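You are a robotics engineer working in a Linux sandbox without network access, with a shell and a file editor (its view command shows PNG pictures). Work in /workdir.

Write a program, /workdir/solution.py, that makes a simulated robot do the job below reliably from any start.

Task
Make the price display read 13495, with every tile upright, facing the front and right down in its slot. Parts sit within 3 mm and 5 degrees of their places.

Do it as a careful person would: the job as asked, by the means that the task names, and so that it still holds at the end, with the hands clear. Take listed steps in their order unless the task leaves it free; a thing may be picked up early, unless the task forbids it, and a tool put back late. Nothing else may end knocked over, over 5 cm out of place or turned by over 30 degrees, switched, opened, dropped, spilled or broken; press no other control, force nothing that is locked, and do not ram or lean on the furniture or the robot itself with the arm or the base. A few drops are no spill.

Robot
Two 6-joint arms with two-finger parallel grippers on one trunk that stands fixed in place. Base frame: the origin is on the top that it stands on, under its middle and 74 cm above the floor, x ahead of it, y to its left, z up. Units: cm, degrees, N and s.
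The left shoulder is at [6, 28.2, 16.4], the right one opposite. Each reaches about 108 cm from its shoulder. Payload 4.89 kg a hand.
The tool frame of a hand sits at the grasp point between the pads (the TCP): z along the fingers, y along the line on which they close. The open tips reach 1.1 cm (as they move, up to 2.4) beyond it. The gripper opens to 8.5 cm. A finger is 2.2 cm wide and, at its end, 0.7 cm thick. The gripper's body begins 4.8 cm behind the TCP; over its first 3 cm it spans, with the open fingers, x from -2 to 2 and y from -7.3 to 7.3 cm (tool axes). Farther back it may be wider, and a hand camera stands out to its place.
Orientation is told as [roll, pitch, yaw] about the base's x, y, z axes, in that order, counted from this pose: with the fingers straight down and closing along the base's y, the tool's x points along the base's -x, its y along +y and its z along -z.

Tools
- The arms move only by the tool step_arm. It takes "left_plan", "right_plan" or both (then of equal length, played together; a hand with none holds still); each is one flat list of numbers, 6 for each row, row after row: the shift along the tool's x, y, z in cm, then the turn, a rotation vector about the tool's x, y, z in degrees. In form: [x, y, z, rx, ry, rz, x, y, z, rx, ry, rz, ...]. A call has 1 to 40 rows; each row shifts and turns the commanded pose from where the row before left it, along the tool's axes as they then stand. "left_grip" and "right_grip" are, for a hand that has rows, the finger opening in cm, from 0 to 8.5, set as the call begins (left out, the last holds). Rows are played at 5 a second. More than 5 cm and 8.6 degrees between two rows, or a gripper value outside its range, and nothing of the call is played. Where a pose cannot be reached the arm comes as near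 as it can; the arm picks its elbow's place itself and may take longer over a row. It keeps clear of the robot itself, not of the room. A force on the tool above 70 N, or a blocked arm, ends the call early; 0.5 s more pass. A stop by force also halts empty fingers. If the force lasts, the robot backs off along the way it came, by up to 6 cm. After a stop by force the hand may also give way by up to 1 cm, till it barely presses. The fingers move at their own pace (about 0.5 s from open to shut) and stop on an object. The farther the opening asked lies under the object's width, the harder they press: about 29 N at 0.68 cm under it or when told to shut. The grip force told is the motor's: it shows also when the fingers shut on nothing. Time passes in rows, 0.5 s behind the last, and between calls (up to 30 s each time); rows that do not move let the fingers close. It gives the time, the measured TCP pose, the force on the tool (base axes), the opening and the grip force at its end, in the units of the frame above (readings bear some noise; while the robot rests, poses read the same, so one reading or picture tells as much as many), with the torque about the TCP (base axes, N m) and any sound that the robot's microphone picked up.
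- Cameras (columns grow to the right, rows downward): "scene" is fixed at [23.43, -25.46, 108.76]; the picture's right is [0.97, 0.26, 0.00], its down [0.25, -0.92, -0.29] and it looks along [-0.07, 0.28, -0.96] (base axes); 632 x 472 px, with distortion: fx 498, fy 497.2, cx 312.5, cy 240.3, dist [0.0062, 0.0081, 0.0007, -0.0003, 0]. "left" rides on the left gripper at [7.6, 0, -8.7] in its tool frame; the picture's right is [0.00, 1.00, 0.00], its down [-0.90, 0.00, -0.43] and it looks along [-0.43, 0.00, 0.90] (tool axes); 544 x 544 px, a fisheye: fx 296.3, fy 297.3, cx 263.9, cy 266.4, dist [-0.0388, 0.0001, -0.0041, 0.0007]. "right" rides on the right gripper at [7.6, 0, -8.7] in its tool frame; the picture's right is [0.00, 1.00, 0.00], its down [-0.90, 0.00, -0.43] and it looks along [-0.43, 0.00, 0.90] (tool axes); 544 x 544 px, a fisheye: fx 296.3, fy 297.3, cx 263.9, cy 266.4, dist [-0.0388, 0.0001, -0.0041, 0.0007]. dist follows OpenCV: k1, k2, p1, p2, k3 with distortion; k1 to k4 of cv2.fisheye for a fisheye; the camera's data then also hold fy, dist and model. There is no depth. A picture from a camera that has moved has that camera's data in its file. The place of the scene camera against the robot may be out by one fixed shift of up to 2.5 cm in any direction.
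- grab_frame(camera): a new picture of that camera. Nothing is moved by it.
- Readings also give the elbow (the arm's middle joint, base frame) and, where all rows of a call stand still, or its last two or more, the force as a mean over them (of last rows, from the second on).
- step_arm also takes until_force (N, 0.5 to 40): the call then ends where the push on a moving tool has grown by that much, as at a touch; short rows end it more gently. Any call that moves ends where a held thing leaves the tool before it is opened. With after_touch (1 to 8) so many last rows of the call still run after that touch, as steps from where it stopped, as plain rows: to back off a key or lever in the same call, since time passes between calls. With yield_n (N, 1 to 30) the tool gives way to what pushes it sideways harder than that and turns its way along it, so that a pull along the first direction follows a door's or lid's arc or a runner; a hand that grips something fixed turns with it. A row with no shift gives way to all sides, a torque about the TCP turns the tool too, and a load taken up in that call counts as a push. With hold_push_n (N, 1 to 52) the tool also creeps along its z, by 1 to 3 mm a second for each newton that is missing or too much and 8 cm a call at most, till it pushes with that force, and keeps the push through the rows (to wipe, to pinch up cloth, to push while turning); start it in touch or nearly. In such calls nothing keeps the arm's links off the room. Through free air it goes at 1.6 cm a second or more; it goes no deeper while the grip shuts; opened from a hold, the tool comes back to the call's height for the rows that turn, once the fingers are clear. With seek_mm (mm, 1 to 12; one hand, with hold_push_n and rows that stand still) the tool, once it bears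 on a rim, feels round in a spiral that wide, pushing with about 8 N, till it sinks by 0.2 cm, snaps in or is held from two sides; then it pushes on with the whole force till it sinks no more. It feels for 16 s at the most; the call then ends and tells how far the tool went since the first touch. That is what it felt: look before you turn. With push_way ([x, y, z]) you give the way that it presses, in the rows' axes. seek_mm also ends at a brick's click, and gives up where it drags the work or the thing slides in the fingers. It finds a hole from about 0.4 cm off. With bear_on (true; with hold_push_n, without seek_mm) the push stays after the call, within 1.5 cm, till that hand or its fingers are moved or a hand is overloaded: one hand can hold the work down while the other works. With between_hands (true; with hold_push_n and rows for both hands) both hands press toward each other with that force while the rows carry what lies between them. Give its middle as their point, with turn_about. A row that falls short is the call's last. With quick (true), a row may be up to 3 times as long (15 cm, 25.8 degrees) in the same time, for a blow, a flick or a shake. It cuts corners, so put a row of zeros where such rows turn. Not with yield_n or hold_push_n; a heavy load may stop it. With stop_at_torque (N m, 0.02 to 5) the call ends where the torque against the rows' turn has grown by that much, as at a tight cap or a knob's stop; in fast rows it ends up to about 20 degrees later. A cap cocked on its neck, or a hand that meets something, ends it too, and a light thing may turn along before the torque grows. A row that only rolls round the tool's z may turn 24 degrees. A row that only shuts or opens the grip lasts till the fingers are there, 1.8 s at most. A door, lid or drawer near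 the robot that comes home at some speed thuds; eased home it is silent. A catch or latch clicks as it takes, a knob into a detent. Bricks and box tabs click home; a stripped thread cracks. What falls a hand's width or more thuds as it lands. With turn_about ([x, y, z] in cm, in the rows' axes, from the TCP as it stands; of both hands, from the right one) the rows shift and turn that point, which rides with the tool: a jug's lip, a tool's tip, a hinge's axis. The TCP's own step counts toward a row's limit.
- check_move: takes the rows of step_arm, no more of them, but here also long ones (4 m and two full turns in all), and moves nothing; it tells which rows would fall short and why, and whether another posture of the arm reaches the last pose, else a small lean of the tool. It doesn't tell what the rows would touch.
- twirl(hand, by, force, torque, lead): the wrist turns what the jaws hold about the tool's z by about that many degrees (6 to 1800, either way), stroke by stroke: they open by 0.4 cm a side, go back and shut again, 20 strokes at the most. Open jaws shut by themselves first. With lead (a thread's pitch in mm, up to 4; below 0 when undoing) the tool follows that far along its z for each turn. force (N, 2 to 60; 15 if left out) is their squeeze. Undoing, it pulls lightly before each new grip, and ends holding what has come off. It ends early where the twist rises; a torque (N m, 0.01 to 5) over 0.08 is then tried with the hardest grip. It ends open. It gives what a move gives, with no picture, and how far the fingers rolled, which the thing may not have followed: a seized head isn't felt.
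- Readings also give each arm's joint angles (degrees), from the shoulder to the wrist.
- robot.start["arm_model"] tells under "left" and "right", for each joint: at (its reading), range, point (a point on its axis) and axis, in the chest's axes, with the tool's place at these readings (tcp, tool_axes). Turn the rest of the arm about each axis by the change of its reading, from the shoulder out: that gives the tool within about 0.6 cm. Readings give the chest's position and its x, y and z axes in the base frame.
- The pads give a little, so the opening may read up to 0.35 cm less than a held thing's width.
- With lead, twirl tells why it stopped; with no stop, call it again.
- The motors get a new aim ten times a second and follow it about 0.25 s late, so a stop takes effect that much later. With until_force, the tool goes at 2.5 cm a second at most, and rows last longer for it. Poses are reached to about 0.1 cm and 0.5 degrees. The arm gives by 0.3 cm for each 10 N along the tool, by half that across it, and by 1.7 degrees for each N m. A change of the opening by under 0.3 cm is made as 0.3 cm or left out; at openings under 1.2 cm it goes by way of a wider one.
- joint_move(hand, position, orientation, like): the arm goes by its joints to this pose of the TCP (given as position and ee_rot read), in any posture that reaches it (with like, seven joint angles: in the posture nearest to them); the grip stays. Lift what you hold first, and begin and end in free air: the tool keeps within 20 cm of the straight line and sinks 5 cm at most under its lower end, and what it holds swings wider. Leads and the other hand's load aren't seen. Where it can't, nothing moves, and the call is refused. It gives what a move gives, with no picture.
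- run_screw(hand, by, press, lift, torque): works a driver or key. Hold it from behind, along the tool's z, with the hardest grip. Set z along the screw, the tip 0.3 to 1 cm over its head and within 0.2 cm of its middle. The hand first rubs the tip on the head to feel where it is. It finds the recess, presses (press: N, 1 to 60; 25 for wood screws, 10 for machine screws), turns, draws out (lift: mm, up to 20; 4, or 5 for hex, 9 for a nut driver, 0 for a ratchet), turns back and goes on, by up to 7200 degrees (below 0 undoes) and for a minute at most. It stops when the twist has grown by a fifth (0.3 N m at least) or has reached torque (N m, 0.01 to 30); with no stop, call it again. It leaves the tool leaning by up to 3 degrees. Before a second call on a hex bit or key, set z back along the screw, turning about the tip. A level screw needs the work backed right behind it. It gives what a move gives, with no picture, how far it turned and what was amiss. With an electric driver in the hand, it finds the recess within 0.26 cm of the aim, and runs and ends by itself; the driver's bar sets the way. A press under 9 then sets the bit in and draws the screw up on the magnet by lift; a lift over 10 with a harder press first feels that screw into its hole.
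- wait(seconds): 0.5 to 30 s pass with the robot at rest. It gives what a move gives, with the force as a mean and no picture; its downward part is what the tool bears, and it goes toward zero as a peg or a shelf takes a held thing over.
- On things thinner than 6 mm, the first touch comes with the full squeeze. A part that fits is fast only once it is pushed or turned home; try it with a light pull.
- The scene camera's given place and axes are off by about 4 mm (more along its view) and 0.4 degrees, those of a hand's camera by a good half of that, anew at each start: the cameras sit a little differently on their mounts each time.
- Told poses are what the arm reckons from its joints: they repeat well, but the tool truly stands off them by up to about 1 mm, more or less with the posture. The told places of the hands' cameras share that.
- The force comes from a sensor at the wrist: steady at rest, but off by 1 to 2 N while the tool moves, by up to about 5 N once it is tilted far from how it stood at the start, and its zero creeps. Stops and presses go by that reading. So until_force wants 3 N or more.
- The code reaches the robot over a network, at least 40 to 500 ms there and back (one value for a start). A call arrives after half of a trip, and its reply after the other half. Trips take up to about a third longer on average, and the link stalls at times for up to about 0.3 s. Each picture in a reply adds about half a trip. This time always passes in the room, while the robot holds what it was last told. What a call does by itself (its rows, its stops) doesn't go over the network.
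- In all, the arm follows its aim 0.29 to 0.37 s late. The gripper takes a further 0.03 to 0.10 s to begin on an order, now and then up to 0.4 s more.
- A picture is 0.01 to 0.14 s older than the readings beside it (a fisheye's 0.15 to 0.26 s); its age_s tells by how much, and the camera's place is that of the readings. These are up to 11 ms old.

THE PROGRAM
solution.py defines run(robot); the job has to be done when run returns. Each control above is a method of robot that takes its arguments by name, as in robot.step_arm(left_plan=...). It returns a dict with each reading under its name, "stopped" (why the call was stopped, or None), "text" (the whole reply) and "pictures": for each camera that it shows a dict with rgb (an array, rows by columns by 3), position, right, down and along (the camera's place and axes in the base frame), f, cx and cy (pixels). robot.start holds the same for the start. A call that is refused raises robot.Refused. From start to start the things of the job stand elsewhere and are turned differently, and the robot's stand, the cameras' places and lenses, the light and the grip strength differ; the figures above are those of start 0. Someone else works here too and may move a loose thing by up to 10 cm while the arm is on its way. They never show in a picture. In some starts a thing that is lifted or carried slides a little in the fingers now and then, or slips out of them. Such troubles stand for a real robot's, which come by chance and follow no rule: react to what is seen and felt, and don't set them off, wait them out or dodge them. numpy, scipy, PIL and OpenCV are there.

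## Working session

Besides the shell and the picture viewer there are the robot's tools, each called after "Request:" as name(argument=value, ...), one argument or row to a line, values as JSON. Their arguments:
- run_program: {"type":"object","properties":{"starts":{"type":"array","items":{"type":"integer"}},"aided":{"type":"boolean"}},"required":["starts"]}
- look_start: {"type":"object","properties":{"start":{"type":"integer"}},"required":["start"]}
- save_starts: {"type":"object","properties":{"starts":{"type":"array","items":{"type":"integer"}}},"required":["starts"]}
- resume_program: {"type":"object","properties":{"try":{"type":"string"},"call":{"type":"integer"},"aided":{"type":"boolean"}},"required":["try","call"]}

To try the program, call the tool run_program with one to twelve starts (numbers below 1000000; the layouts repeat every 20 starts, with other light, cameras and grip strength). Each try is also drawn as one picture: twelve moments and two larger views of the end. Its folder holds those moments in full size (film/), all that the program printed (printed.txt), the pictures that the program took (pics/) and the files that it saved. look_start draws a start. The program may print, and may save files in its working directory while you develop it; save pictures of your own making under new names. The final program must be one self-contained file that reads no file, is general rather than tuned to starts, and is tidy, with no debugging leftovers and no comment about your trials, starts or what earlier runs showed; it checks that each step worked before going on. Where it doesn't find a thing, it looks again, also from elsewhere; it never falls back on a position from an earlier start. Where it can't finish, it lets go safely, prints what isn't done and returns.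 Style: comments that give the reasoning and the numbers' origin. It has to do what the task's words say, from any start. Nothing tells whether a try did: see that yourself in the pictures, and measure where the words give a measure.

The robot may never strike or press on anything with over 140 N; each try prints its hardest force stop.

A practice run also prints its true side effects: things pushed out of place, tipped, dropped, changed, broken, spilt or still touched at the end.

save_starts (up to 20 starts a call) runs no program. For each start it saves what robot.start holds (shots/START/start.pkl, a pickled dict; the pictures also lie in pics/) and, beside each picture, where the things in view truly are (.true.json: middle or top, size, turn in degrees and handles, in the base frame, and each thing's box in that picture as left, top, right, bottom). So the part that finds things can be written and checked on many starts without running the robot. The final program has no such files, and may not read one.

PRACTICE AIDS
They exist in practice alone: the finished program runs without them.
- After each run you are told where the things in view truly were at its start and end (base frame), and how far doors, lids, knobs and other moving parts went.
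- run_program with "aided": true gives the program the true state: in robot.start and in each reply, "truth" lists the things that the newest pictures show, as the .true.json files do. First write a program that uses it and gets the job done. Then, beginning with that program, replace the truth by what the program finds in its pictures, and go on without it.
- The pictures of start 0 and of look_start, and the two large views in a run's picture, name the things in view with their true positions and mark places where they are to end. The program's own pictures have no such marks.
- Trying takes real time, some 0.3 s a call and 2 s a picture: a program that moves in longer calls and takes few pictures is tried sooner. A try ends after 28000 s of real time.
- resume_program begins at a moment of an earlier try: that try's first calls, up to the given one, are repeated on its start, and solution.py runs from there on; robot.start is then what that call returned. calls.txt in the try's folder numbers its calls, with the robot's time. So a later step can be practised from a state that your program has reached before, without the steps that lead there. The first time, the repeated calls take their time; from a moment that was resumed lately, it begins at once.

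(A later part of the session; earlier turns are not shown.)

```bash
cd /workdir && cat dev/f2_vision.py
```

```text
# ---------------------------------------------------------------------------------------------------- seeing shapes

# What things are made of, and roughly its colour. No edge is looked for beside what is IGNORED.
BENCH, BLACK, BLUE, WHITE, WOOD, IGNORED = range(6)
COLOUR = np.array([[150, 155, 155], [40, 40, 42], [20, 45, 115], [235, 235, 230], [185, 135, 75], [0, 0, 0]], float)


class Shape:
    """Boxes, each given as (stuff, origin, axes, low corner, high corner)."""

    def __init__(self, boxes):
        self.stuff, self.origin, self.axes, self.low, self.high = (np.array(column) for column in zip(*boxes))

    def hit(self, eye, points):
        """For the rays from the eye through the points: the stuff met first, and where (1 is at the point)."""
        start = np.einsum('mba,mb->ma', self.axes, eye - self.origin)
        rays = ((points - eye) @ self.axes.transpose(1, 0, 2).reshape(3, -1)).reshape(len(points), -1, 3) + 1e-12
        a, b = (self.low - start) / rays, (self.high - start) / rays
        enter, leave = np.minimum(a, b).max(2), np.maximum(a, b).min(2)
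        enter[(enter > leave) | (enter < 0)] = np.inf
        first = enter.min(1)
        return np.where(np.isfinite(first), self.stuff[enter.argmin(1)], BENCH), first

    def outline(self, spacing=0.7):
        """Samples along all edges: their box, their place in it (0 to 1 by axis), the axis that the edge follows."""
        samples = []
        for box, size in enumerate(self.high - self.low):
            for axis, corner in product(range(3), product((0.0, 1.0), repeat=2)):
                count = int(size[axis] / spacing + 0.5)
                samples += [(box, *np.insert(corner, axis, (k + 0.5) / count), axis) for k in range(count)]
        samples = np.array(samples)
        return samples[:, 0].astype(int), samples[:, 1:4], samples[:, 4].astype(int)

    def points(self, box, place):
        local = self.low[box] + place * (self.high - self.low)[box]
        return self.origin[box] + np.einsum('nab,nb->na', self.axes[box], local)


class View:
    """A picture of a hand camera.

    The camera's place is reckoned from the TCP's and from a mount: the shift and the rotation vector by which the
    camera sits off its nominal place. What is seen and where the fingers go then share the arm's own errors.
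    """

    def __init__(self, side, picture, point, axes, opening):
        self.side, self.point, self.axes, self.lens = side, point, axes, picture
        self.image = picture['rgb'].astype(np.float32)
        # The gripper's body, its fingers and a tile between them hide part of the picture.
        self.hand = [(IGNORED, point, axes, (-2.5, -9, -8), (2.5, 9, -2))]
        for y in (opening / 2 - 0.2, -opening / 2 - 2.2):
            self.hand.append((IGNORED, point, axes, (-1.3, y, -5), (1.3, y + 2.4, 2.7)))
        if abs(opening - THICKNESS) < 0.25:
            self.hand.append((IGNORED, point, axes, (-8, -0.45, 0), (7, 0.45, 14)))

    def eye(self, mount):
        return self.point + self.axes @ (LENS_AT + mount[:3])

    def facing(self, mount):
        return self.axes @ Rotation.from_rotvec(mount[3:], degrees=True).as_matrix() @ LENS_AXES

    def bend(self, angle):
        """OpenCV's fisheye model; its polynomial is held beyond the rim of the picture."""
        return angle * np.polyval([*self.lens['dist'][::-1], 1], np.minimum(angle, 1.2) ** 2)

    def pixels(self, points, mount):
        local = (points - self.eye(mount)) @ self.facing(mount)
        off = np.hypot(local[..., 0], local[..., 1]) + 1e-9
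        flat = local[..., :2] * (self.bend(np.arctan2(off, local[..., 2])) / off)[..., None]
        return flat * [self.lens['f'], self.lens['fy']] + [self.lens['cx'], self.lens['cy']]

    def rays(self, pixels, mount):
        flat = (pixels - [self.lens['cx'], self.lens['cy']]) / [self.lens['f'], self.lens['fy']]
        bent, angles = np.linalg.norm(flat, axis=-1, keepdims=True) + 1e-9, np.linspace(0, 1.2, 100)
        angle = np.interp(bent, self.bend(angles), angles)
        return np.c_[flat / bent * np.sin(angle), np.cos(angle)] @ self.facing(mount).T

    def inside(self, pixels):
        """The fisheye's circle lies whole within the 544 px of the picture up to this radius."""
        return np.linalg.norm(pixels - [self.lens['cx'], self.lens['cy']], axis=-1) < 255

    def colours(self, pixels):
        flat = pixels.reshape(-1, pixels.shape[-2], 2).astype(np.float32)
        return cv2.remap(self.image, flat, None, cv2.INTER_CUBIC).reshape(*pixels.shape[:-1], 3)

    def edges(self, mount, shape, scene, samples, reach):
        """Look for a shape's outline within reach pixels of where it should be.

        Gives the box, place, pixel and edge normal of the samples that were found, and how many should show.
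        """
        box, place, axis = samples
        eye, points, along = self.eye(mount), shape.points(box, place), shape.axes[box, :, axis]
        pixels = self.pixels(points, mount)
        across = np.cross(points - eye, along)      # scaled to one pixel
        across *= (np.linalg.norm(points - eye, axis=1) / np.linalg.norm(across, axis=1) / self.lens['f'])[:, None]
        # An edge shows where nothing hides it and it parts two stuffs that reach on for 2 px to either side.
        seen = np.flatnonzero(self.inside(pixels))
        if len(seen):
            seen = seen[scene.hit(eye, points[seen])[1] > 0.998]
        if len(seen):
            far_a, a, b, far_b = (scene.hit(eye, points[seen] + k * across[seen])[0] for k in (-2, -0.1, 0.1, 2))
            clean = (a != b) & (a == far_a) & (b == far_b) & (a != IGNORED) & (b != IGNORED)
            seen, a, b = seen[clean], a[clean], b[clean]
        box, place, points, pixels, along, across = (v[seen] for v in (box, place, points, pixels, along, across))
        if not len(seen):
            return box, place, pixels, pixels, 0
        tangent = self.pixels(points + 0.01 * along, mount) - pixels
        tangent /= np.linalg.norm(tangent, axis=1)[:, None]
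        normal = tangent[:, ::-1] * [1, -1]
        normal *= np.sign(np.sum(normal * (self.pixels(points + across, mount) - pixels), 1))[:, None]
        offsets = np.arange(-reach - 2, reach + 2.1, 0.5)
        line = pixels[:, None] + offsets[:, None] * normal[:, None]
        profiles = np.mean([self.colours(line + k * tangent[:, None]) for k in (-1, 0, 1)], 0)
        shift, sharp = find_steps(profiles, offsets, a, b)
        return box[sharp], place[sharp], (pixels + shift[:, None] * normal)[sharp], normal[sharp], len(seen)

    def ink(self, mount, centre, right, up, half_width, half_height):
        """How much darker than its ground a patch of a plane is, as seen square on, GRAIN cm to the pixel."""
        across, down = (np.arange(-round(h / GRAIN), round(h / GRAIN) + 1) * GRAIN for h in (half_width, half_height))
        pixels = self.pixels(centre + across[None, :, None] * right - down[:, None, None] * up, mount)
        face = self.colours(pixels)[..., 0] * self.inside(pixels)
        ground = cv2.morphologyEx(face, cv2.MORPH_CLOSE, np.ones((13, 13)))     # 2 cm: wider than any stroke
        return (ground - face) / (ground + 20)


def find_steps(profiles, offsets, a, b):
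    """Where in each row of colours stuff a gives way to stuff b, and whether there is a clear step at all."""
    contrast = COLOUR[b] - COLOUR[a]
    dark_a, dark_b = np.isin(a, (BLACK, BLUE)), np.isin(b, (BLACK, BLUE))
    # Blue and black differ by their tint; which is brighter depends on the light.
    way = contrast - (dark_a & dark_b)[:, None] * contrast.mean(1, keepdims=True)
    level = np.einsum('nkc,nc->nk', profiles, way) / np.sum(way * contrast, 1)[:, None]
    slope = 2 * gaussian_filter1d(level, 1.2, axis=1, order=1, mode='nearest')
    # A tile in shade is darker than the bench, so any change of colour counts there.
    tile = (a == WHITE) | (b == WHITE)
    slope[tile] = np.linalg.norm(gaussian_filter1d(profiles[tile], 1.2, axis=1, order=1, mode='nearest'), axis=2) / 50
    # The steepest place, with the nearer ones favoured, refined by a parabola through its neighbours.
    peak = 4 + np.argmax((slope * (1 - 0.5 * (offsets / offsets[-1]) ** 2))[:, 4:-4], axis=1)
    before, top, after = (slope[np.arange(len(peak)), peak + k] for k in (-1, 0, 1))
    shift = offsets[peak] + 0.25 * np.clip((after - before) / np.maximum(2 * top - before - after, 1e-6), -2, 2)
    # The lens blurs light, not grey levels, which moves an edge by about 0.4 px into its dark side.
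    return shift - 0.4 * (1 * dark_b - dark_a), (top > 0.05) & (top >= np.maximum(before, after))


def fit(views, model, guess, spread, others, reaches):
    """Move a model's outline onto the edges in the pictures, looking within fewer pixels in each round.

    model(x) gives boxes and camera mounts; spread says how far x may be from the guess; others may hide the boxes.
    Gives x and the share of the outline that lies within a pixel of an edge (less, if little of it is in view).
    """
    guess = np.array(guess, float)
    x, samples, stiffness = guess.copy(), Shape(model(guess)[0]).outline(), np.power(spread, -2.0)

    def misses(y):
        boxes, mounts = model(y)
        shape = Shape(boxes)
        return np.concatenate([np.sum((view.pixels(shape.points(box, place), mounts[view.side]) - pixels) * normal, 1)
                               for view, (box, place, pixels, normal, _) in zip(views, found)])

    for reach in reaches:
        boxes, mounts = model(x)
        found = [view.edges(mounts[view.side], Shape(boxes), Shape([*boxes, *view.hand, *others]), samples, reach)
                 for view in views]
        slopes = np.array([(misses(x + 1e-3 * e) - misses(x)) / 1e-3 for e in np.eye(len(x))])
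        for scale in (1, 0.5, 0.25, 0.25):      # Cauchy weights, narrowed step by step, shed the stray edges
            miss = misses(x)
            weighted = slopes / (1 + (miss / (scale * reach)) ** 2)
            x -= np.linalg.solve(weighted @ slopes.T + np.diag(stiffness), weighted @ miss + stiffness * (x - guess))
    return x, np.sum(np.abs(misses(x)) < 1) / (sum(count for *_, count in found) + 20)


def display_boxes(place):
    """The display at (x, y, yaw): its foot, back plate, lower strip, currency field and the slots' dividers."""
    parts = [(BLACK, (-5.25, -19.15, 0.4), (5.25, 19.15, 1.4)), (BLUE, (-0.6, -19.2, 1.4), (-0.2, 19.2, MOUTH_Z)),
             (BLUE, (-0.2, -19.2, 1.4), (0.8, 19.2, 5.4)), (BLUE, (-0.2, -19.2, 5.4), (0.8, -12.4, MOUTH_Z))]
    dividers = FIRST_SLOT + SLOT_PITCH * (np.arange(5) + 0.5)
    parts += [(BLUE, (-0.2, right - 0.7, 5.4), (0.8, right + 0.7, MOUTH_Z)) for right in dividers]
    return [(stuff, np.array([*place[:2], 0]), turn(UP, place[2] - 90), low, high) for stuff, low, high in parts]


def seek_display(views, mounts):
    """A score (0 to 1) and rough place of the display: a line, as long as it, that is blue up to its height."""
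    grid = np.stack(np.meshgrid(np.arange(-10, 70, 0.5), np.arange(-60, 70, 0.5), 0, indexing='ij'), -1)[:, :, 0]
    levels = [(z, 0.1) for z in np.linspace(2, 12, 10)] + [(0, -0.3), (13.5, -0.3)]
    blue = 0
    for view, (z, weight) in product(views, levels):
        pixels = view.pixels(grid + z * UP, mounts[view.side])
        rgb = view.colours(pixels)
        # The plate has about twice as much blue as red or green; a colour cast gives under a fifth more.
        excess = (rgb[..., 2] - rgb[..., :2].max(-1)) / (rgb[..., 2] + 20)
        blue += weight * np.clip(4 * (excess - 0.2), 0, 1) * view.inside(pixels) / len(views)
    along, places = np.arange(-23, 23.1, 0.25), []
    on_plate = np.abs(along) < 19.2
    for yaw in range(44, 137, 2):       # its front is within 45 degrees of the tiles'
        kernel = np.zeros((97, 97))
        cells = np.round(48 + 2 * along[:, None] * turn(UP, yaw)[:2, 0]).astype(int)
        np.add.at(kernel, tuple(cells.T), np.where(on_plate, 1, -1) / on_plate.sum())
        score = cv2.filter2D(blue, -1, kernel, borderType=cv2.BORDER_CONSTANT)
        places.append((score.max(), *grid[np.unravel_index(score.argmax(), score.shape)][:2], yaw))
    score, *place = max(places)
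    return score, np.array(place)


def find_corner(view, mount, corner):
    """How far under its expected place the lower corner of a held tile shows; 0 if it does not show.

    The camera sees the tile edge on, as a white strip that ends at that corner.
    """
    drops, sideways = np.arange(-3, 5, 0.025), np.arange(-0.7, 0.71, 0.025)
    points = corner - drops[:, None, None] * UP + sideways[:, None] * view.axes[:, 1]
    level = gaussian_filter(view.colours(view.pixels(points, mount)) @ [1.0, 0.5, -0.5], (8, 1.5), mode='nearest')
    strip = level[:, np.abs(sideways) < 0.13].mean(1) - level[:, np.abs(sideways) > 0.45].mean(1)
    fall = strip[:-24] - strip[24:]     # over 0.6 cm; grain and shading make well under 18 grey levels of that
    return drops[12 + fall.argmax()] if fall.max() > 18 else 0.0


def tile_shaped(view, mount):
    """Guesses (centre, axes) for tiles that lie anyhow: light, even patches that a tile's face would just fill."""
    steep = np.sqrt(sum(gaussian_filter(view.image, (1, 1, 0), order) ** 2 for order in ((1, 0, 0), (0, 1, 0))).sum(2))
    rectangle = np.array([[1, 1, 0], [-1, 1, 0], [-1, -1, 0], [1, -1, 0]]) * HALF_TILE[[1, 2, 0]]
    guesses = []
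    for limit in (2, 4, 8, 16):     # grey levels a pixel: white on a light bench is faint, white on black strong
        even = cv2.morphologyEx((steep < limit).astype(np.uint8), cv2.MORPH_OPEN, np.ones((3, 3)))
        _, labels, stats, _ = cv2.connectedComponentsWithStats(even, connectivity=4)
        # A face covers from some 150 px, seen aslant, to 15000 px, seen square on from 18 cm.
        for label in np.flatnonzero((stats[:, 4] > 150) & (stats[:, 4] < 15000)):
            patch = cv2.dilate((labels == label).astype(np.uint8), np.ones((5, 5)))
            rim = cv2.findContours(patch, cv2.RETR_EXTERNAL, cv2.CHAIN_APPROX_NONE)[0][0][:, 0]
            if view.image[patch > 0].mean() < 80 or not view.inside(rim).all():
                continue
            # Edges are straight in the picture of a pinhole camera that is aimed at the patch.
            rays = view.rays(rim, mount)
            facing = Rotation.align_vectors(rays.mean(0), UP)[0].as_matrix()
            local = rays @ facing
            hull = cv2.convexHull((local[:, :2] / local[:, 2:]).astype(np.float32))
            corners = cv2.approxPolyN(hull, 4)[0]
            if len(corners) != 4 or cv2.contourArea(hull) < 0.85 * cv2.contourArea(corners):
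                continue
            for first in (0, 1):
                _, *solutions = cv2.solvePnPGeneric(np.roll(rectangle, first, 0), corners.astype(float), np.eye(3),
                                                    None, flags=cv2.SOLVEPNP_IPPE)
                for rotation, shift, error in zip(*solutions):
                    centre = view.eye(mount) + facing @ shift[:, 0]
                    axes = (facing @ cv2.Rodrigues(rotation)[0])[:, [2, 0, 1]]
                    # Within 3 px of a tile's corners, and resting on the bench or on something low.
                    if error[0] * view.lens['f'] < 3 and -3 < centre[2] - np.abs(axes[2]) @ HALF_TILE < 5:
                        guesses.append((centre, axes))
    return guesses


def fit_tile(views, mounts, centre, axes, others):
    """(share, centre, axes) of a loose tile near a guess. Its upper face is fitted, as its sides hardly show."""
    def model(x):
        half, rotation = HALF_TILE * [0.02, 1, 1], Rotation.from_rotvec(x[3:], degrees=True).as_matrix()
        return [(WHITE, centre + x[:3], rotation @ axes, -half, half)], mounts

    x, share = fit(views, model, np.zeros(6), [1.5] * 3 + [10] * 3, others, (10, 6, 3, 2))
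    _, face, turned, *_ = model(x)[0][0]
    seen_side = np.mean([np.sign((view.eye(mounts[view.side]) - face) @ turned[:, 0]) for view in views])
    middle = face - HALF_TILE[0] * seen_side * turned[:, 0]
    if middle[2] - np.abs(turned[2]) @ HALF_TILE < -0.6:    # partly within the bench: no tile
        share = 0
    elif middle[2] < 0.6 and abs(turned[2, 0]) > np.cos(np.radians(5)):     # nothing is so low as to prop it
        middle[2] = HALF_TILE[0]
        turned = Rotation.align_vectors(np.sign(turned[2, 0]) * UP, turned[:, 0])[0].as_matrix() @ turned
    return share, middle, turned


def same_place(a, b, reach):
    """Whether two (centre, axes) are within reach and 16 degrees of one another, half turns aside."""
    return np.linalg.norm(a[0] - b[0]) < reach and np.abs(np.sum(a[1] * b[1], 0)).min() > 0.96


# ---------------------------------------------------------------------------------------------------- reading digits

GRAIN = 0.15                            # cm to the pixel of a tile's face; about what the cameras resolve
HALF_DIGIT = np.array([16, 20]) * GRAIN
# The middle lines of the digits' strokes, traced from the typeface: x, y, x, y, ... in mm from the tile's middle.
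STROKES = [
    [[0, 20, 8, 16, 12, 5, 12, -8, 8, -20, 0, -23, -8, -20, -12, -8, -12, 5, -8, 16, 0, 20]],
    [[-11, 13, 2, 20, 2, -22], [-11, -22, 14, -23]],
    [[-13, 12, -6, 19, 0, 19, 8, 18, 12, 9, 8, 1, -7, -12, -14, -23, 13, -24]],
    [[-13, 13, -7, 19, 1, 20, 9, 17, 11, 9, 5, -1, -2, -1, 8, -4, 13, -13, 9, -21, -1, -24, -10, -21, -13, -16]],
    [[8, -24, 8, 19, 4, 20, -16, -13, 15, -14]],
    [[11, 20, -11, 19, -11, -1, -3, 2, 6, 2, 12, -3, 13, -14, 8, -21, -1, -24, -9, -21, -12, -17]],
    [[-10, -10, -10, -1, 3, 2, 11, -1, 14, -12, 10, -21, 1, -24, -8, -21, -12, -10, -12, 5, -8, 16, -1, 20, 8, 19,
      12, 15]],
    [[-13, 19, 13, 18, 4, 2, -3, -13, -5, -24]],
    [[-4, -1, -8, 1, -12, 11, -9, 18, 0, 20, 9, 18, 12, 11, 8, 1, -3, -1, -8, -2, -14, -12, -10, -21, 0, -24, 10, -21,
      13, -12, 9, -3, 4, 0]],
    [[10, 6, 10, -3, -3, -6, -11, -3, -14, 8, -10, 17, -1, 20, 8, 17, 12, 6, 12, -9, 8, -20, 1, -24, -8, -23,
      -12, -19]]]
# The half turns that leave a tile's outline as it is.
ALIKE = [frame([0, 0, 0], np.diag(signs)) for signs in ([1, 1, 1], [1, -1, -1], [-1, 1, -1], [-1, -1, 1])]


def draw_digit(strokes):
    """Drawn at 10 px to the mm with strokes 8.2 mm wide, then shrunk to GRAIN and blurred as by the lens."""
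    sheet = np.zeros((41 * 15, 33 * 15), np.float32)
    lines = [(np.reshape(stroke, (-1, 2)) * [10, -10] + [247, 307]).astype(np.int32) for stroke in strokes]
    cv2.polylines(sheet, lines, False, 0.75, 82)
    return cv2.GaussianBlur(cv2.resize(sheet, (33, 41), interpolation=cv2.INTER_AREA), (0, 0), 0.7)


DIGITS = [draw_digit(strokes) for strokes in STROKES]


def match_digits(view, mount, centre, right, up, slack):
    """Correlations by digit, row and column, within a slack (across, up) of the centre of a face.

    A digit correlates with itself by over 0.9 where its plane is known, and with clutter by under 0.6.
    """
    ink = view.ink(mount, centre, right, up, *(HALF_DIGIT + slack))
    return np.array([cv2.matchTemplate(ink + 1, digit, cv2.TM_CCOEFF_NORMED) for digit in DIGITS])


def seek_tiles(view, mount):
    """(score, digit, centre) of racked tiles: planes along y are tried at every cm of x."""
    eye, sights = view.eye(mount), []
    for x in np.arange(10, eye[0] - 8, 1.0):
        centre = np.array([x, eye[1], RACKED_Z])
        scores = match_digits(view, mount, centre, np.array([0, 1, 0]), UP, (45, 0.6))
        best = scores.max((0, 1))
        for column in np.flatnonzero((best > 0.8) & (best == maximum_filter1d(best, 31))):
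            digit, row = np.unravel_index(scores[:, :, column].argmax(), scores.shape[:2])
            ray = centre + GRAIN * np.array([0, column - len(best) // 2, scores.shape[1] // 2 - row]) - eye
            sights.append((best[column], int(digit), eye + ray * (RACKED_Z - eye[2]) / ray[2]))
    return sights


def align_digit(view, mount, digit, centre, axes, spread):
    """Shift and turn a tile, within spread, till its face shows the digit best. Gives centre, axes, correlation."""
    def moved(x):
        return centre + axes @ x[:3], axes @ Rotation.from_rotvec(x[3:], degrees=True).as_matrix()

    def standard(image):
        return (image - image.mean()) / (image.std() + 1e-3)

    def misses(x):
        middle, turned = moved(x)
        front, right, up = turned.T
        face = view.ink(mount, middle + HALF_TILE[0] * front, right, up, *HALF_DIGIT)
        return np.r_[(standard(face) - standard(DIGITS[digit])).ravel(), x / spread]

    x = np.zeros(6)
    for _ in range(8):
        slopes = np.array([(misses(x + e) - misses(x - e)) / (2 * e.sum()) for e in np.diag([0.03] * 3 + [0.5] * 3)])
        x -= np.linalg.solve(slopes @ slopes.T, slopes @ misses(x))
    return *moved(x), 1 - np.mean(misses(x)[:-6] ** 2) / 2


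def read_tile(views, mounts, tile):
    """The digit on a loose tile, or None, and its frame turned so that the digit stands upright on the front.

    The price has no 6, so what looks like one is a 9 on its head.
    """
    sights = [(0.7, None, tile)]
    for view, turned in product(views, tile @ ALIKE):
        mount, (front, right, up, centre) = mounts[view.side], turned[:3].T
        if unit(view.eye(mount) - centre) @ front > 0.3:
            scores = match_digits(view, mount, centre + HALF_TILE[0] * front, right, up, (0.9, 0.9))
            sights += [(scores[digit].max(), digit, turned) for digit in range(10) if digit != 6]
    return max(sights, key=lambda sight: sight[0])[1:]
```

```bash
cd /workdir && sed -n 1,370p dev/f3_job.py
```

```text
# ---------------------------------------------------------------------------------------------------- grasps

# The tips reach so far down a tile's faces. It may then slide by 2 cm and still be held, and when the tips are just
# over a slot's mouth, its foot is within 1 cm of the floor, to which it sinks by its own weight.
BITE = 3.3
# Ways to hold a tile by its top: the camera to either side of it, the hand upright or leaning where room is short.
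HOLDS = [(flip, lean) for lean in (0, -15, -30) for flip in (0, -180)]


def tips_height(lean):
    """Of the TCP over the lowest corner of the shut tips."""
    return TIPS * np.cos(np.radians(lean)) + HALF_FINGER * abs(np.sin(np.radians(lean)))


def tip_reach(opening):
    """The fingers swing on arcs: their tips reach 2.4 cm beyond the TCP when shut and 1.1 cm when open."""
    return TIPS - 1.3 * (opening / 8.5) ** 2.7


def top_grasp(centre, axes, hold):
    """The pose that holds an upright tile by its top, with the pads (2 cm beyond the TCP) on its middle line."""
    flip, lean = hold
    yaw = np.degrees(np.arctan2(axes[1, 1], axes[0, 1])) + flip
    to_camera = -turn(UP, yaw)[:, 0]
    tilt = axes[:, 2] @ to_camera
    lean += np.degrees(np.arcsin(tilt))
    tips = centre + (HALF_TILE[2] - BITE) * (tilt * to_camera + UP)
    return pose(tips + tips_height(lean) * UP - 2.0 * np.sin(np.radians(lean)) * to_camera, yaw, lean)


def top_frame(hold):
    """The tool's frame in the tile's for a hold."""
    grasp = top_grasp(np.zeros(3), np.eye(3), hold)
    return frame(grasp[:3], axes_of(grasp))


def hold_of(held, holds):
    """Which of these holds a tile is in, to within 6 degrees; None if in none."""
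    matching = (hold for hold in holds if np.allclose(held[:3, :3] @ top_frame(hold)[:3, :3], np.eye(3), atol=0.1))
    return next(matching, None)


def foot_of(held):
    """The middle of a held tile's lower edge, in the tool's frame. Shut pads keep it in their middle plane."""
    return (held @ [0, 0, -HALF_TILE[2], 1])[:3] * [1, 0, 1]


# The faces, gripped 2 cm deep at the middle of a long edge.
SIDE_GRASP = frame([0, HALF_TILE[1] - 2 + TIPS, 0], np.array([[0, 0, 1], [-1, 0, 0], [0, -1, 0]]).T)


def loose_grasps():
    """(merit, the tool's frame in the tile's, width between the pads) for a tile that lies anyhow.

    By the faces is best, as it is firm. A tile that lies flat can only be taken across its long edges; that holds
    better the nearer it is to the middle, the deeper and the less slanted.
    """
    grasps = [(1 + 0.005 * hold[1], top_frame(hold), THICKNESS) for hold in HOLDS] + [(0.3, SIDE_GRASP, THICKNESS)]
    for slant, along, depth in product(range(-60, 61, 15), (-3, -1.5, 0, 1.5, 3), (0.1, 0.7)):
        axes = turn([0, 1, 0], slant - 90)
        tips = np.array([HALF_FINGER * abs(np.sin(np.radians(slant))) - depth, 0, along])
        merit = 0.3 * depth - 0.006 * abs(slant) - 0.04 * abs(along)
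        grasps.append((merit, frame(tips - tip_reach(WIDTH) * axes[:, 2], axes), WIDTH))
    return [(merit, turned @ tool, width) for merit, tool, width in grasps for turned in ALIKE]


def hand_balls(opening):
    """The hand as rows of (x, y, z, radius) in the tool's frame: body, camera, tapering fingers and their links."""
    balls = [(0, y, -6.3, 2.0) for y in (-2, 0, 2)] + [(0, 0, z, 4.2) for z in range(-11, -30, -3)]
    balls += [(7.6, 0, -9.7, 2.8), (5, 0, -11.5, 2.8)]
    joint = np.array([opening / 2 + 2.4, tip_reach(opening) - 4.9])
    knuckle = np.array([5.4 + 0.08 * opening, -6.1 - 0.28 * opening])
    for x, y in product((-1, 0, 1), (-1, 1)):
        for back in (0.35, 0.9, 1.6, 2.4, 3.3, 4.3, 5.4, 6.6):
            radius = 0.3 + 0.19 * back
            aside = max(HALF_FINGER - radius, 0.4)
            balls.append((x * aside, y * (opening / 2 + radius), tip_reach(opening) - back, radius))
        balls += [(0.8 * x, y * out, z, 0.8) for out, z in np.linspace(joint, knuckle, 5)]
    return np.array(balls)


# ---------------------------------------------------------------------------------------------------- the workplace

# Pairs of poses (x, y, z, yaw, lean; mirrored for the right arm) that show the whole bench, from above and from the
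# front. The later pairs serve if the first shows too little.
SURVEYS = [((34, 8, 42, -90, 0), (52, 14, 32, -168, -25)), ((38, 14, 48, -70, 0), (58, 6, 40, -172, -20)),
           ((30, 4, 44, -110, 0), (48, 10, 34, -168, -20))]
# Two rings of views (heading, distance, height, lean) round a spot: a steep one for a tile that lies, and a low
# one for a tile that stands on an edge.
LOOKOUTS = [[(-90, 8, 28, 0), (0, 4, 28, 0), (90, 8, 28, 0), (165, 10, 28, -10)],
            [(-135, 14, 23, -20), (-45, 12, 23, -15), (45, 12, 23, -15), (135, 14, 23, -20)]]


class Workplace:
    """What is known of the things on the bench, how to see them, and how to move the arms among them.

    One arm works at a time while the other is parked, except when they meet to pass a tile on.
    """

    def __init__(self, robot):
        self.robot = robot
        self.arms = [Arm(robot, side) for side in HANDS]
        self.active = self.arms[0]
        self.mounts = {side: np.zeros(6) for side in HANDS}
        self.display = None     # x, y and yaw of its right
        self.homes = {}         # by digit, where each tile stood in the racks
        self.racked = set()     # the digits that still stand there
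        self.heights = {}       # by slot, how far over its floor the right tile stands

    def other(self, arm):
        return self.arms[arm is self.arms[0]]

    def display_axes(self):
        return turn(UP, self.display[2] - 90)

    def on_display(self, front, right, up):
        return np.array([*self.display[:2], 0]) + self.display_axes() @ [front, right, up]

    def in_slot(self, slot, z, front=0.0, right=0.0):
        return self.on_display(HALF_TILE[0] + front, FIRST_SLOT + SLOT_PITCH * slot + right, z)

    def racks(self):
        """x and y of the middle of the row of racks."""
        homes = np.array(list(self.homes.values()))
        return homes[:, 0].mean(), (homes[:, 1].min() + homes[:, 1].max()) / 2

    def standing(self):
        """(centre, axes) of the tiles in the racks and in the display."""
        return ([(self.homes[digit], np.eye(3)) for digit in self.racked]
                + [(self.in_slot(slot, FLOOR_Z + HALF_TILE[2]), self.display_axes()) for slot in self.heights])

    def scenery(self, margin=0.0):
        """The boxes of those tiles and of the racks, which are 4.5 wide, 2.65 high and end 5.3 beyond a tile."""
        half = np.array([2.25, 5.3, 2.65]) + margin
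        boxes = [(WOOD, np.array([self.racks()[0], y, 0]), np.eye(3), -half, half) for _, y, _ in self.homes.values()]
        return boxes + [(WHITE, *tile, -HALF_TILE - margin, HALF_TILE + margin) for tile in self.standing()]

    def clutter(self):
        return [(IGNORED, *box[1:]) for box in self.scenery(0.5)]

    def obstacles(self):
        return self.scenery() + display_boxes(self.display)

    def clearance(self, arm, way, idle_joints=None, from_ready=False):
        """The least room along a way, beyond the margins below, and the joint angles at its end."""
        body, idle = arm.linkage, self.other(arm).linkage
        idle_balls = idle.balls(self.other(arm).parked_joints if idle_joints is None else idle_joints)
        hand, shoulder = body.link >= 4, body.link <= 1
        start, joints = (arm.ready, arm.ready_joints) if from_ready else (arm.pose, arm.joints)
        least = np.inf
        for p in along_way(start, way, 8, 30):
            joints = body.solve(p, joints)
            if joints is None:
                return -np.inf, None
            balls, radius = body.balls(joints), body.radius
            # The robot halts about 4 cm short of itself. The scene camera's pole, 2.5 cm in radius, is behind the
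            # trunk's middle.
            gaps = [cdist(balls[hand], balls[shoulder]) - radius[hand, None] - radius[shoulder] - 4.0,
                    cdist(balls, idle_balls) - radius[:, None] - idle.radius - 4.5,
                    np.linalg.norm(balls[:, :2] - [-3, 0], axis=1) - radius - 5.0]
            if self.display is not None:
                gap = box_gap(balls, self.on_display(0, 0, 0), self.display_axes(), [-0.8, -19.2, 0], [0.8, 19.2, 15])
                gaps.append((gap - radius - 1.0)[body.link < 5])
            if len(self.homes) >= len(PRICE):
                # The wall's duct is 65.5 cm behind the racks, and the bench ends 70 cm to the left of their middle.
                x, y = self.racks()
                gaps += [balls[:, 0] - radius - (x - 65.5) - 2.0, (y + 70 - balls[:, 1] - radius)[body.link > 1]]
            least = min(least, *(gap.min() for gap in gaps))
        return least, joints

    @staticmethod
    def ways(arm, goal):
        """Ways to a goal: straight, high over the things, and by a place far ahead where the wrist can turn."""
        start = [arm.ready] if arm.is_parked() else []
        here, ahead = (start or [arm.pose])[0], [54, 14 * arm.sign, 36]
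        over = [raised(here, max(here[2], 32)), raised(goal, max(goal[2], 32))]
        return [[*start, *by, goal] for by in ([], over, [pose(ahead, here[3], 0), pose(ahead, goal[3], 0)])]

    def route(self, arm, goal, *onward, idle_joints=None):
        """(room, joint angles, way): the first way to the goal that has room to spare, else the roomiest."""
        best = (-np.inf, None, [goal])
        for way in self.ways(arm, goal):
            best = max(best, (*self.clearance(arm, [*way, *onward], idle_joints), way), key=lambda rated: rated[0])
            if best[0] > 1.5:
                break
        return best

    def park(self, arm):
        if not arm.is_parked():
            arm.move(*self.route(arm, arm.ready, idle_joints=self.other(arm).joints)[2], arm.parked)

    def travel(self, arm, goal, least=-1, grip=None):
        """Park the other arm and go to the goal, unless less room than least is left of the margins."""
        room, _, way = self.route(arm, goal)
        if room < least:
            return False
        self.park(self.other(arm))
        self.active = arm
        return arm.move(*way, rest=2, grip=grip)     # the rest lets a picture, up to 0.26 s old, show the goal

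    def look(self, arm):
        picture = self.robot.grab_frame(camera=arm.side)['pictures'][arm.side]
        return View(arm.side, picture, arm.point, arm.axes, arm.opening)

    def survey(self, arms, *places):
        return [self.look(arm) for arm, (x, y, z, yaw, lean) in product(arms, places)
                if self.travel(arm, pose([x, y * arm.sign, z], yaw * arm.sign, lean))]

    def view_display(self, arm, front, right, up, yaw, lean):
        """A list with one view from there, or from farther off where room is short; empty if there is none."""
        yaw = np.clip(self.display[2] - 90 + yaw * arm.sign, -172, 172)
        for farther in (0, 4, 8, 14):
            place = self.on_display(front + farther, right * arm.sign, up + farther / 2)
            if self.travel(arm, pose(place, yaw, lean), least=0.5):
                return [self.look(arm)]
        return []

    def note_tiles(self, views):
        """Enter the tiles that these views show from the front and that are not yet known."""
        sights = [sight for view in views if view.facing(self.mounts[view.side])[0, 2] < -0.5
                  for sight in seek_tiles(view, self.mounts[view.side])]
        for _, digit, centre in sorted(sights, key=lambda sight: -sight[0]):
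            if digit not in self.homes and all(np.linalg.norm(centre - home) > 4 for home in self.homes.values()):
                self.homes[digit] = centre
                self.racked.add(digit)

    def refit_display(self, views, spread=0.5, reaches=(5, 2, 2), least=0.45):
        """Follow the display, which is loose. In its right place, two thirds or more of its outline are found."""
        place, share = fit(views, lambda x: (display_boxes(x), self.mounts), self.display,
                           [spread, spread, 2 * spread], self.clutter(), reaches)
        if share > least:
            self.display = place
        return share > least

    def find_display(self, arms):
        """Search the whole bench for the display. Gives the views that it took."""
        views = []
        for places in SURVEYS:
            views += self.survey(arms, *places)
            if not self.homes:
                self.note_tiles(views)
            score, place = seek_display(views, self.mounts) if len(views) > 1 else (0, None)
            if score > 0.2:
                self.display = place
                # From so far off, and perhaps with the mounts still unknown, less of the outline agrees.
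                if self.refit_display(views, 3, (8, 4, 4), 0.25):
                    return views
        raise Setback('the display is not to be seen')

    def calibrate(self):
        """Fit the display's place and both mounts to views from all round it.

        A slot forgives about 2 mm, and the cameras sit off their told places by as much.
        """
        def model(x):
            return display_boxes(x), dict(zip(HANDS, x[3:].reshape(2, 6)))

        views = self.find_display(self.arms)
        around = (8, 0, 21, -170, -10), (6, -4, 21, -90, 0), (8, 0, 23, 0, 0), (6, 4, 21, 90, 0)
        for arm, place in product(self.arms[::-1], around):
            views += self.view_display(arm, *place)
        x, share = fit(views, model, np.r_[self.display, np.zeros(12)], [1, 1, 2] + [0.25] * 12, self.clutter(),
                       (8, 4, 2, 2))
        if share < 0.6:
            raise Setback('the pictures of the display do not agree')
        self.display, self.mounts = x[:3], model(x)[1]

    def face_display(self):
        """A view of the display's whole front. If it is not where it was, it is searched for anew."""
        arm = self.active
        for _ in range(3):
            views = self.view_display(arm, 20, 0, 24, -170, -40)
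            if views and self.refit_display(views, 1, (8, 4, 2, 2)):
                return views[0]
            arm = self.other(arm)
            self.find_display([arm])
        raise Setback('the display cannot be read')

    def read_display(self):
        """Note the slots that show their digit, upright and to the front, and how high each tile stands."""
        view, heights = self.face_display(), {}
        mount, axes = self.mounts[view.side], self.display_axes()
        for slot, digit in enumerate(PRICE):
            # From a tile that is down to one that only just stands in the slot's mouth.
            middle = self.in_slot(slot, FLOOR_Z + HALF_TILE[2] + 3.3)
            scores = match_digits(view, mount, middle + HALF_TILE[0] * axes[:, 0], axes[:, 1], UP, (0.45, 4.2))
            best, row, _ = np.unravel_index(scores.argmax(), scores.shape)
            if best == digit and scores.max() > 0.65:
                middle += GRAIN * (scores.shape[1] // 2 - row) * UP
                middle, _, _ = align_digit(view, mount, digit, middle, axes, [0.02, 0.3, 0.5, 1, 1, 0.5])
                heights[slot] = middle[2] - HALF_TILE[2] - FLOOR_Z
        self.heights = heights

    def inspect(self, arm, digit):
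        """Centre and axes of a racked tile from close by; it may lean a little in its rack."""
        view, mount, centre = self.look(arm), self.mounts[arm.side], self.homes[digit]
        scores = match_digits(view, mount, centre, np.array([0, 1, 0]), UP, (1.8, 3.6))
        best, row, column = np.unravel_index(scores.argmax(), scores.shape)
        eye = view.eye(mount)
        ray = centre + GRAIN * np.array([0, column - scores.shape[2] // 2, scores.shape[1] // 2 - row]) - eye
        centre = eye + ray * (RACKED_Z - eye[2]) / ray[2] - [HALF_TILE[0], 0, 0]
        centre, axes, score = align_digit(view, mount, digit, centre, np.eye(3), [1, 1, 0.02, 2, 1.5, 1])
        # A tile that is askew in its own plane is not down in the rack, so its height is not known.
        if best != digit or score < 0.85 or abs(axes[1, 2]) > np.radians(4):
            self.racked.discard(digit)
            raise Setback(f'tile {digit} does not stand in its rack')
        return centre, axes

    def seek_loose(self, digit, spot):
        """The frame of a tile that lies about, and whether its digit showed. It is looked for first near the spot."""
        (x, y), known, views = self.racks(), self.standing(), []
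        for centre in ([x - 3, spot[1]], [x - 3, y + 20], [x - 3, y - 20], [self.display[0] - 6, spot[1]]):
            guesses = []
            # A fit may rest on one view and be its mirror image, so a doubtful one waits for the second ring.
            for ring, least in zip(LOOKOUTS, (0.8, 0.6)):
                new = [view for lookout in ring for view in self.view_spot(centre, *lookout)]
                views = (views + new)[-8:]
                guesses += [guess for view in new for guess in tile_shaped(view, self.mounts[view.side])]
                tried, fits = list(known), []
                for guess in guesses:
                    if not any(same_place(guess, place, 1.0) for place in tried):
                        tried.append(guess)
                        fits.append(fit_tile(views, self.mounts, *guess, self.obstacles()))
                for share, *place in sorted(fits, key=lambda found: -found[0]):
                    if share > least and not any(same_place(place, tile, 2.0) for tile in known):
                        read, tile = read_tile(views, self.mounts, frame(*place))
                        if read in (digit, None):
                            return tile, read is not None
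        raise Setback(f'tile {digit} is not to be seen')

    def view_spot(self, centre, heading, distance, height, lean):
        """A list with one view of a spot by either hand, its fingers opened out of the way; empty if there is none."""
        place = [*centre, height] - distance * turn(UP, heading)[:, 0]
        for arm in (self.active, self.other(self.active)):
            if self.travel(arm, pose(place, heading if heading < 150 else -heading * arm.sign, lean), 0.5, grip=8.5):
                return [self.look(arm)]
        return []


# ---------------------------------------------------------------------------------------------------- the job

# Offsets (front, right) at which a slot is tried: twice where it is seen, then round it by its tolerance.
SEARCH = [(0, 0), (0, 0), (0, -0.2), (0, 0.2), (0.2, 0), (-0.2, 0), (0, -0.4), (0, 0.4), (0.2, -0.25), (-0.2, 0.25),
          (0.2, 0.25), (-0.2, -0.25), (0, -0.7), (0, 0.7)]
TOUCH = 5       # N: clear of the force sensor's noise, and too little to push the light display far
TRIES = 12      # for each slot; getting back one fallen tile can take four


class Job(Workplace):
    def __init__(self, robot):
        super().__init__(robot)
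        self.digit = None       # the tile that is being worked on
        self.last_seen = {}     # by digit, where to look for a tile first

    # ---- holding a tile

    def close_on(self, arm, tile, width, retreat):
        """Grip a tile (a frame) that is so wide between the pads. The opening tells whether that worked."""
        arm.move(arm.pose, grip=max(width - 1, 0), rest=2)
        if abs(arm.opening - width) > 0.2 + 0.03 * width:
            arm.move(arm.pose, arm.pose, retreat, step=1.0, grip=width + 1.6)
            raise Setback('the fingers did not close on the tile')
        arm.held, arm.width, self.active = np.linalg.inv(arm.tool) @ tile, width, arm
        arm.held[1, 3] = 0      # the pads centre it

    def carry(self, arm, *way, **options):
        """Move with a tile, and make sure that it is still there."""
        arrived = arm.move(*way, **options)
        self.last_seen[self.digit] = arm.point
        if arm.opening < arm.width - 0.2 - 0.05 * arm.width:
```

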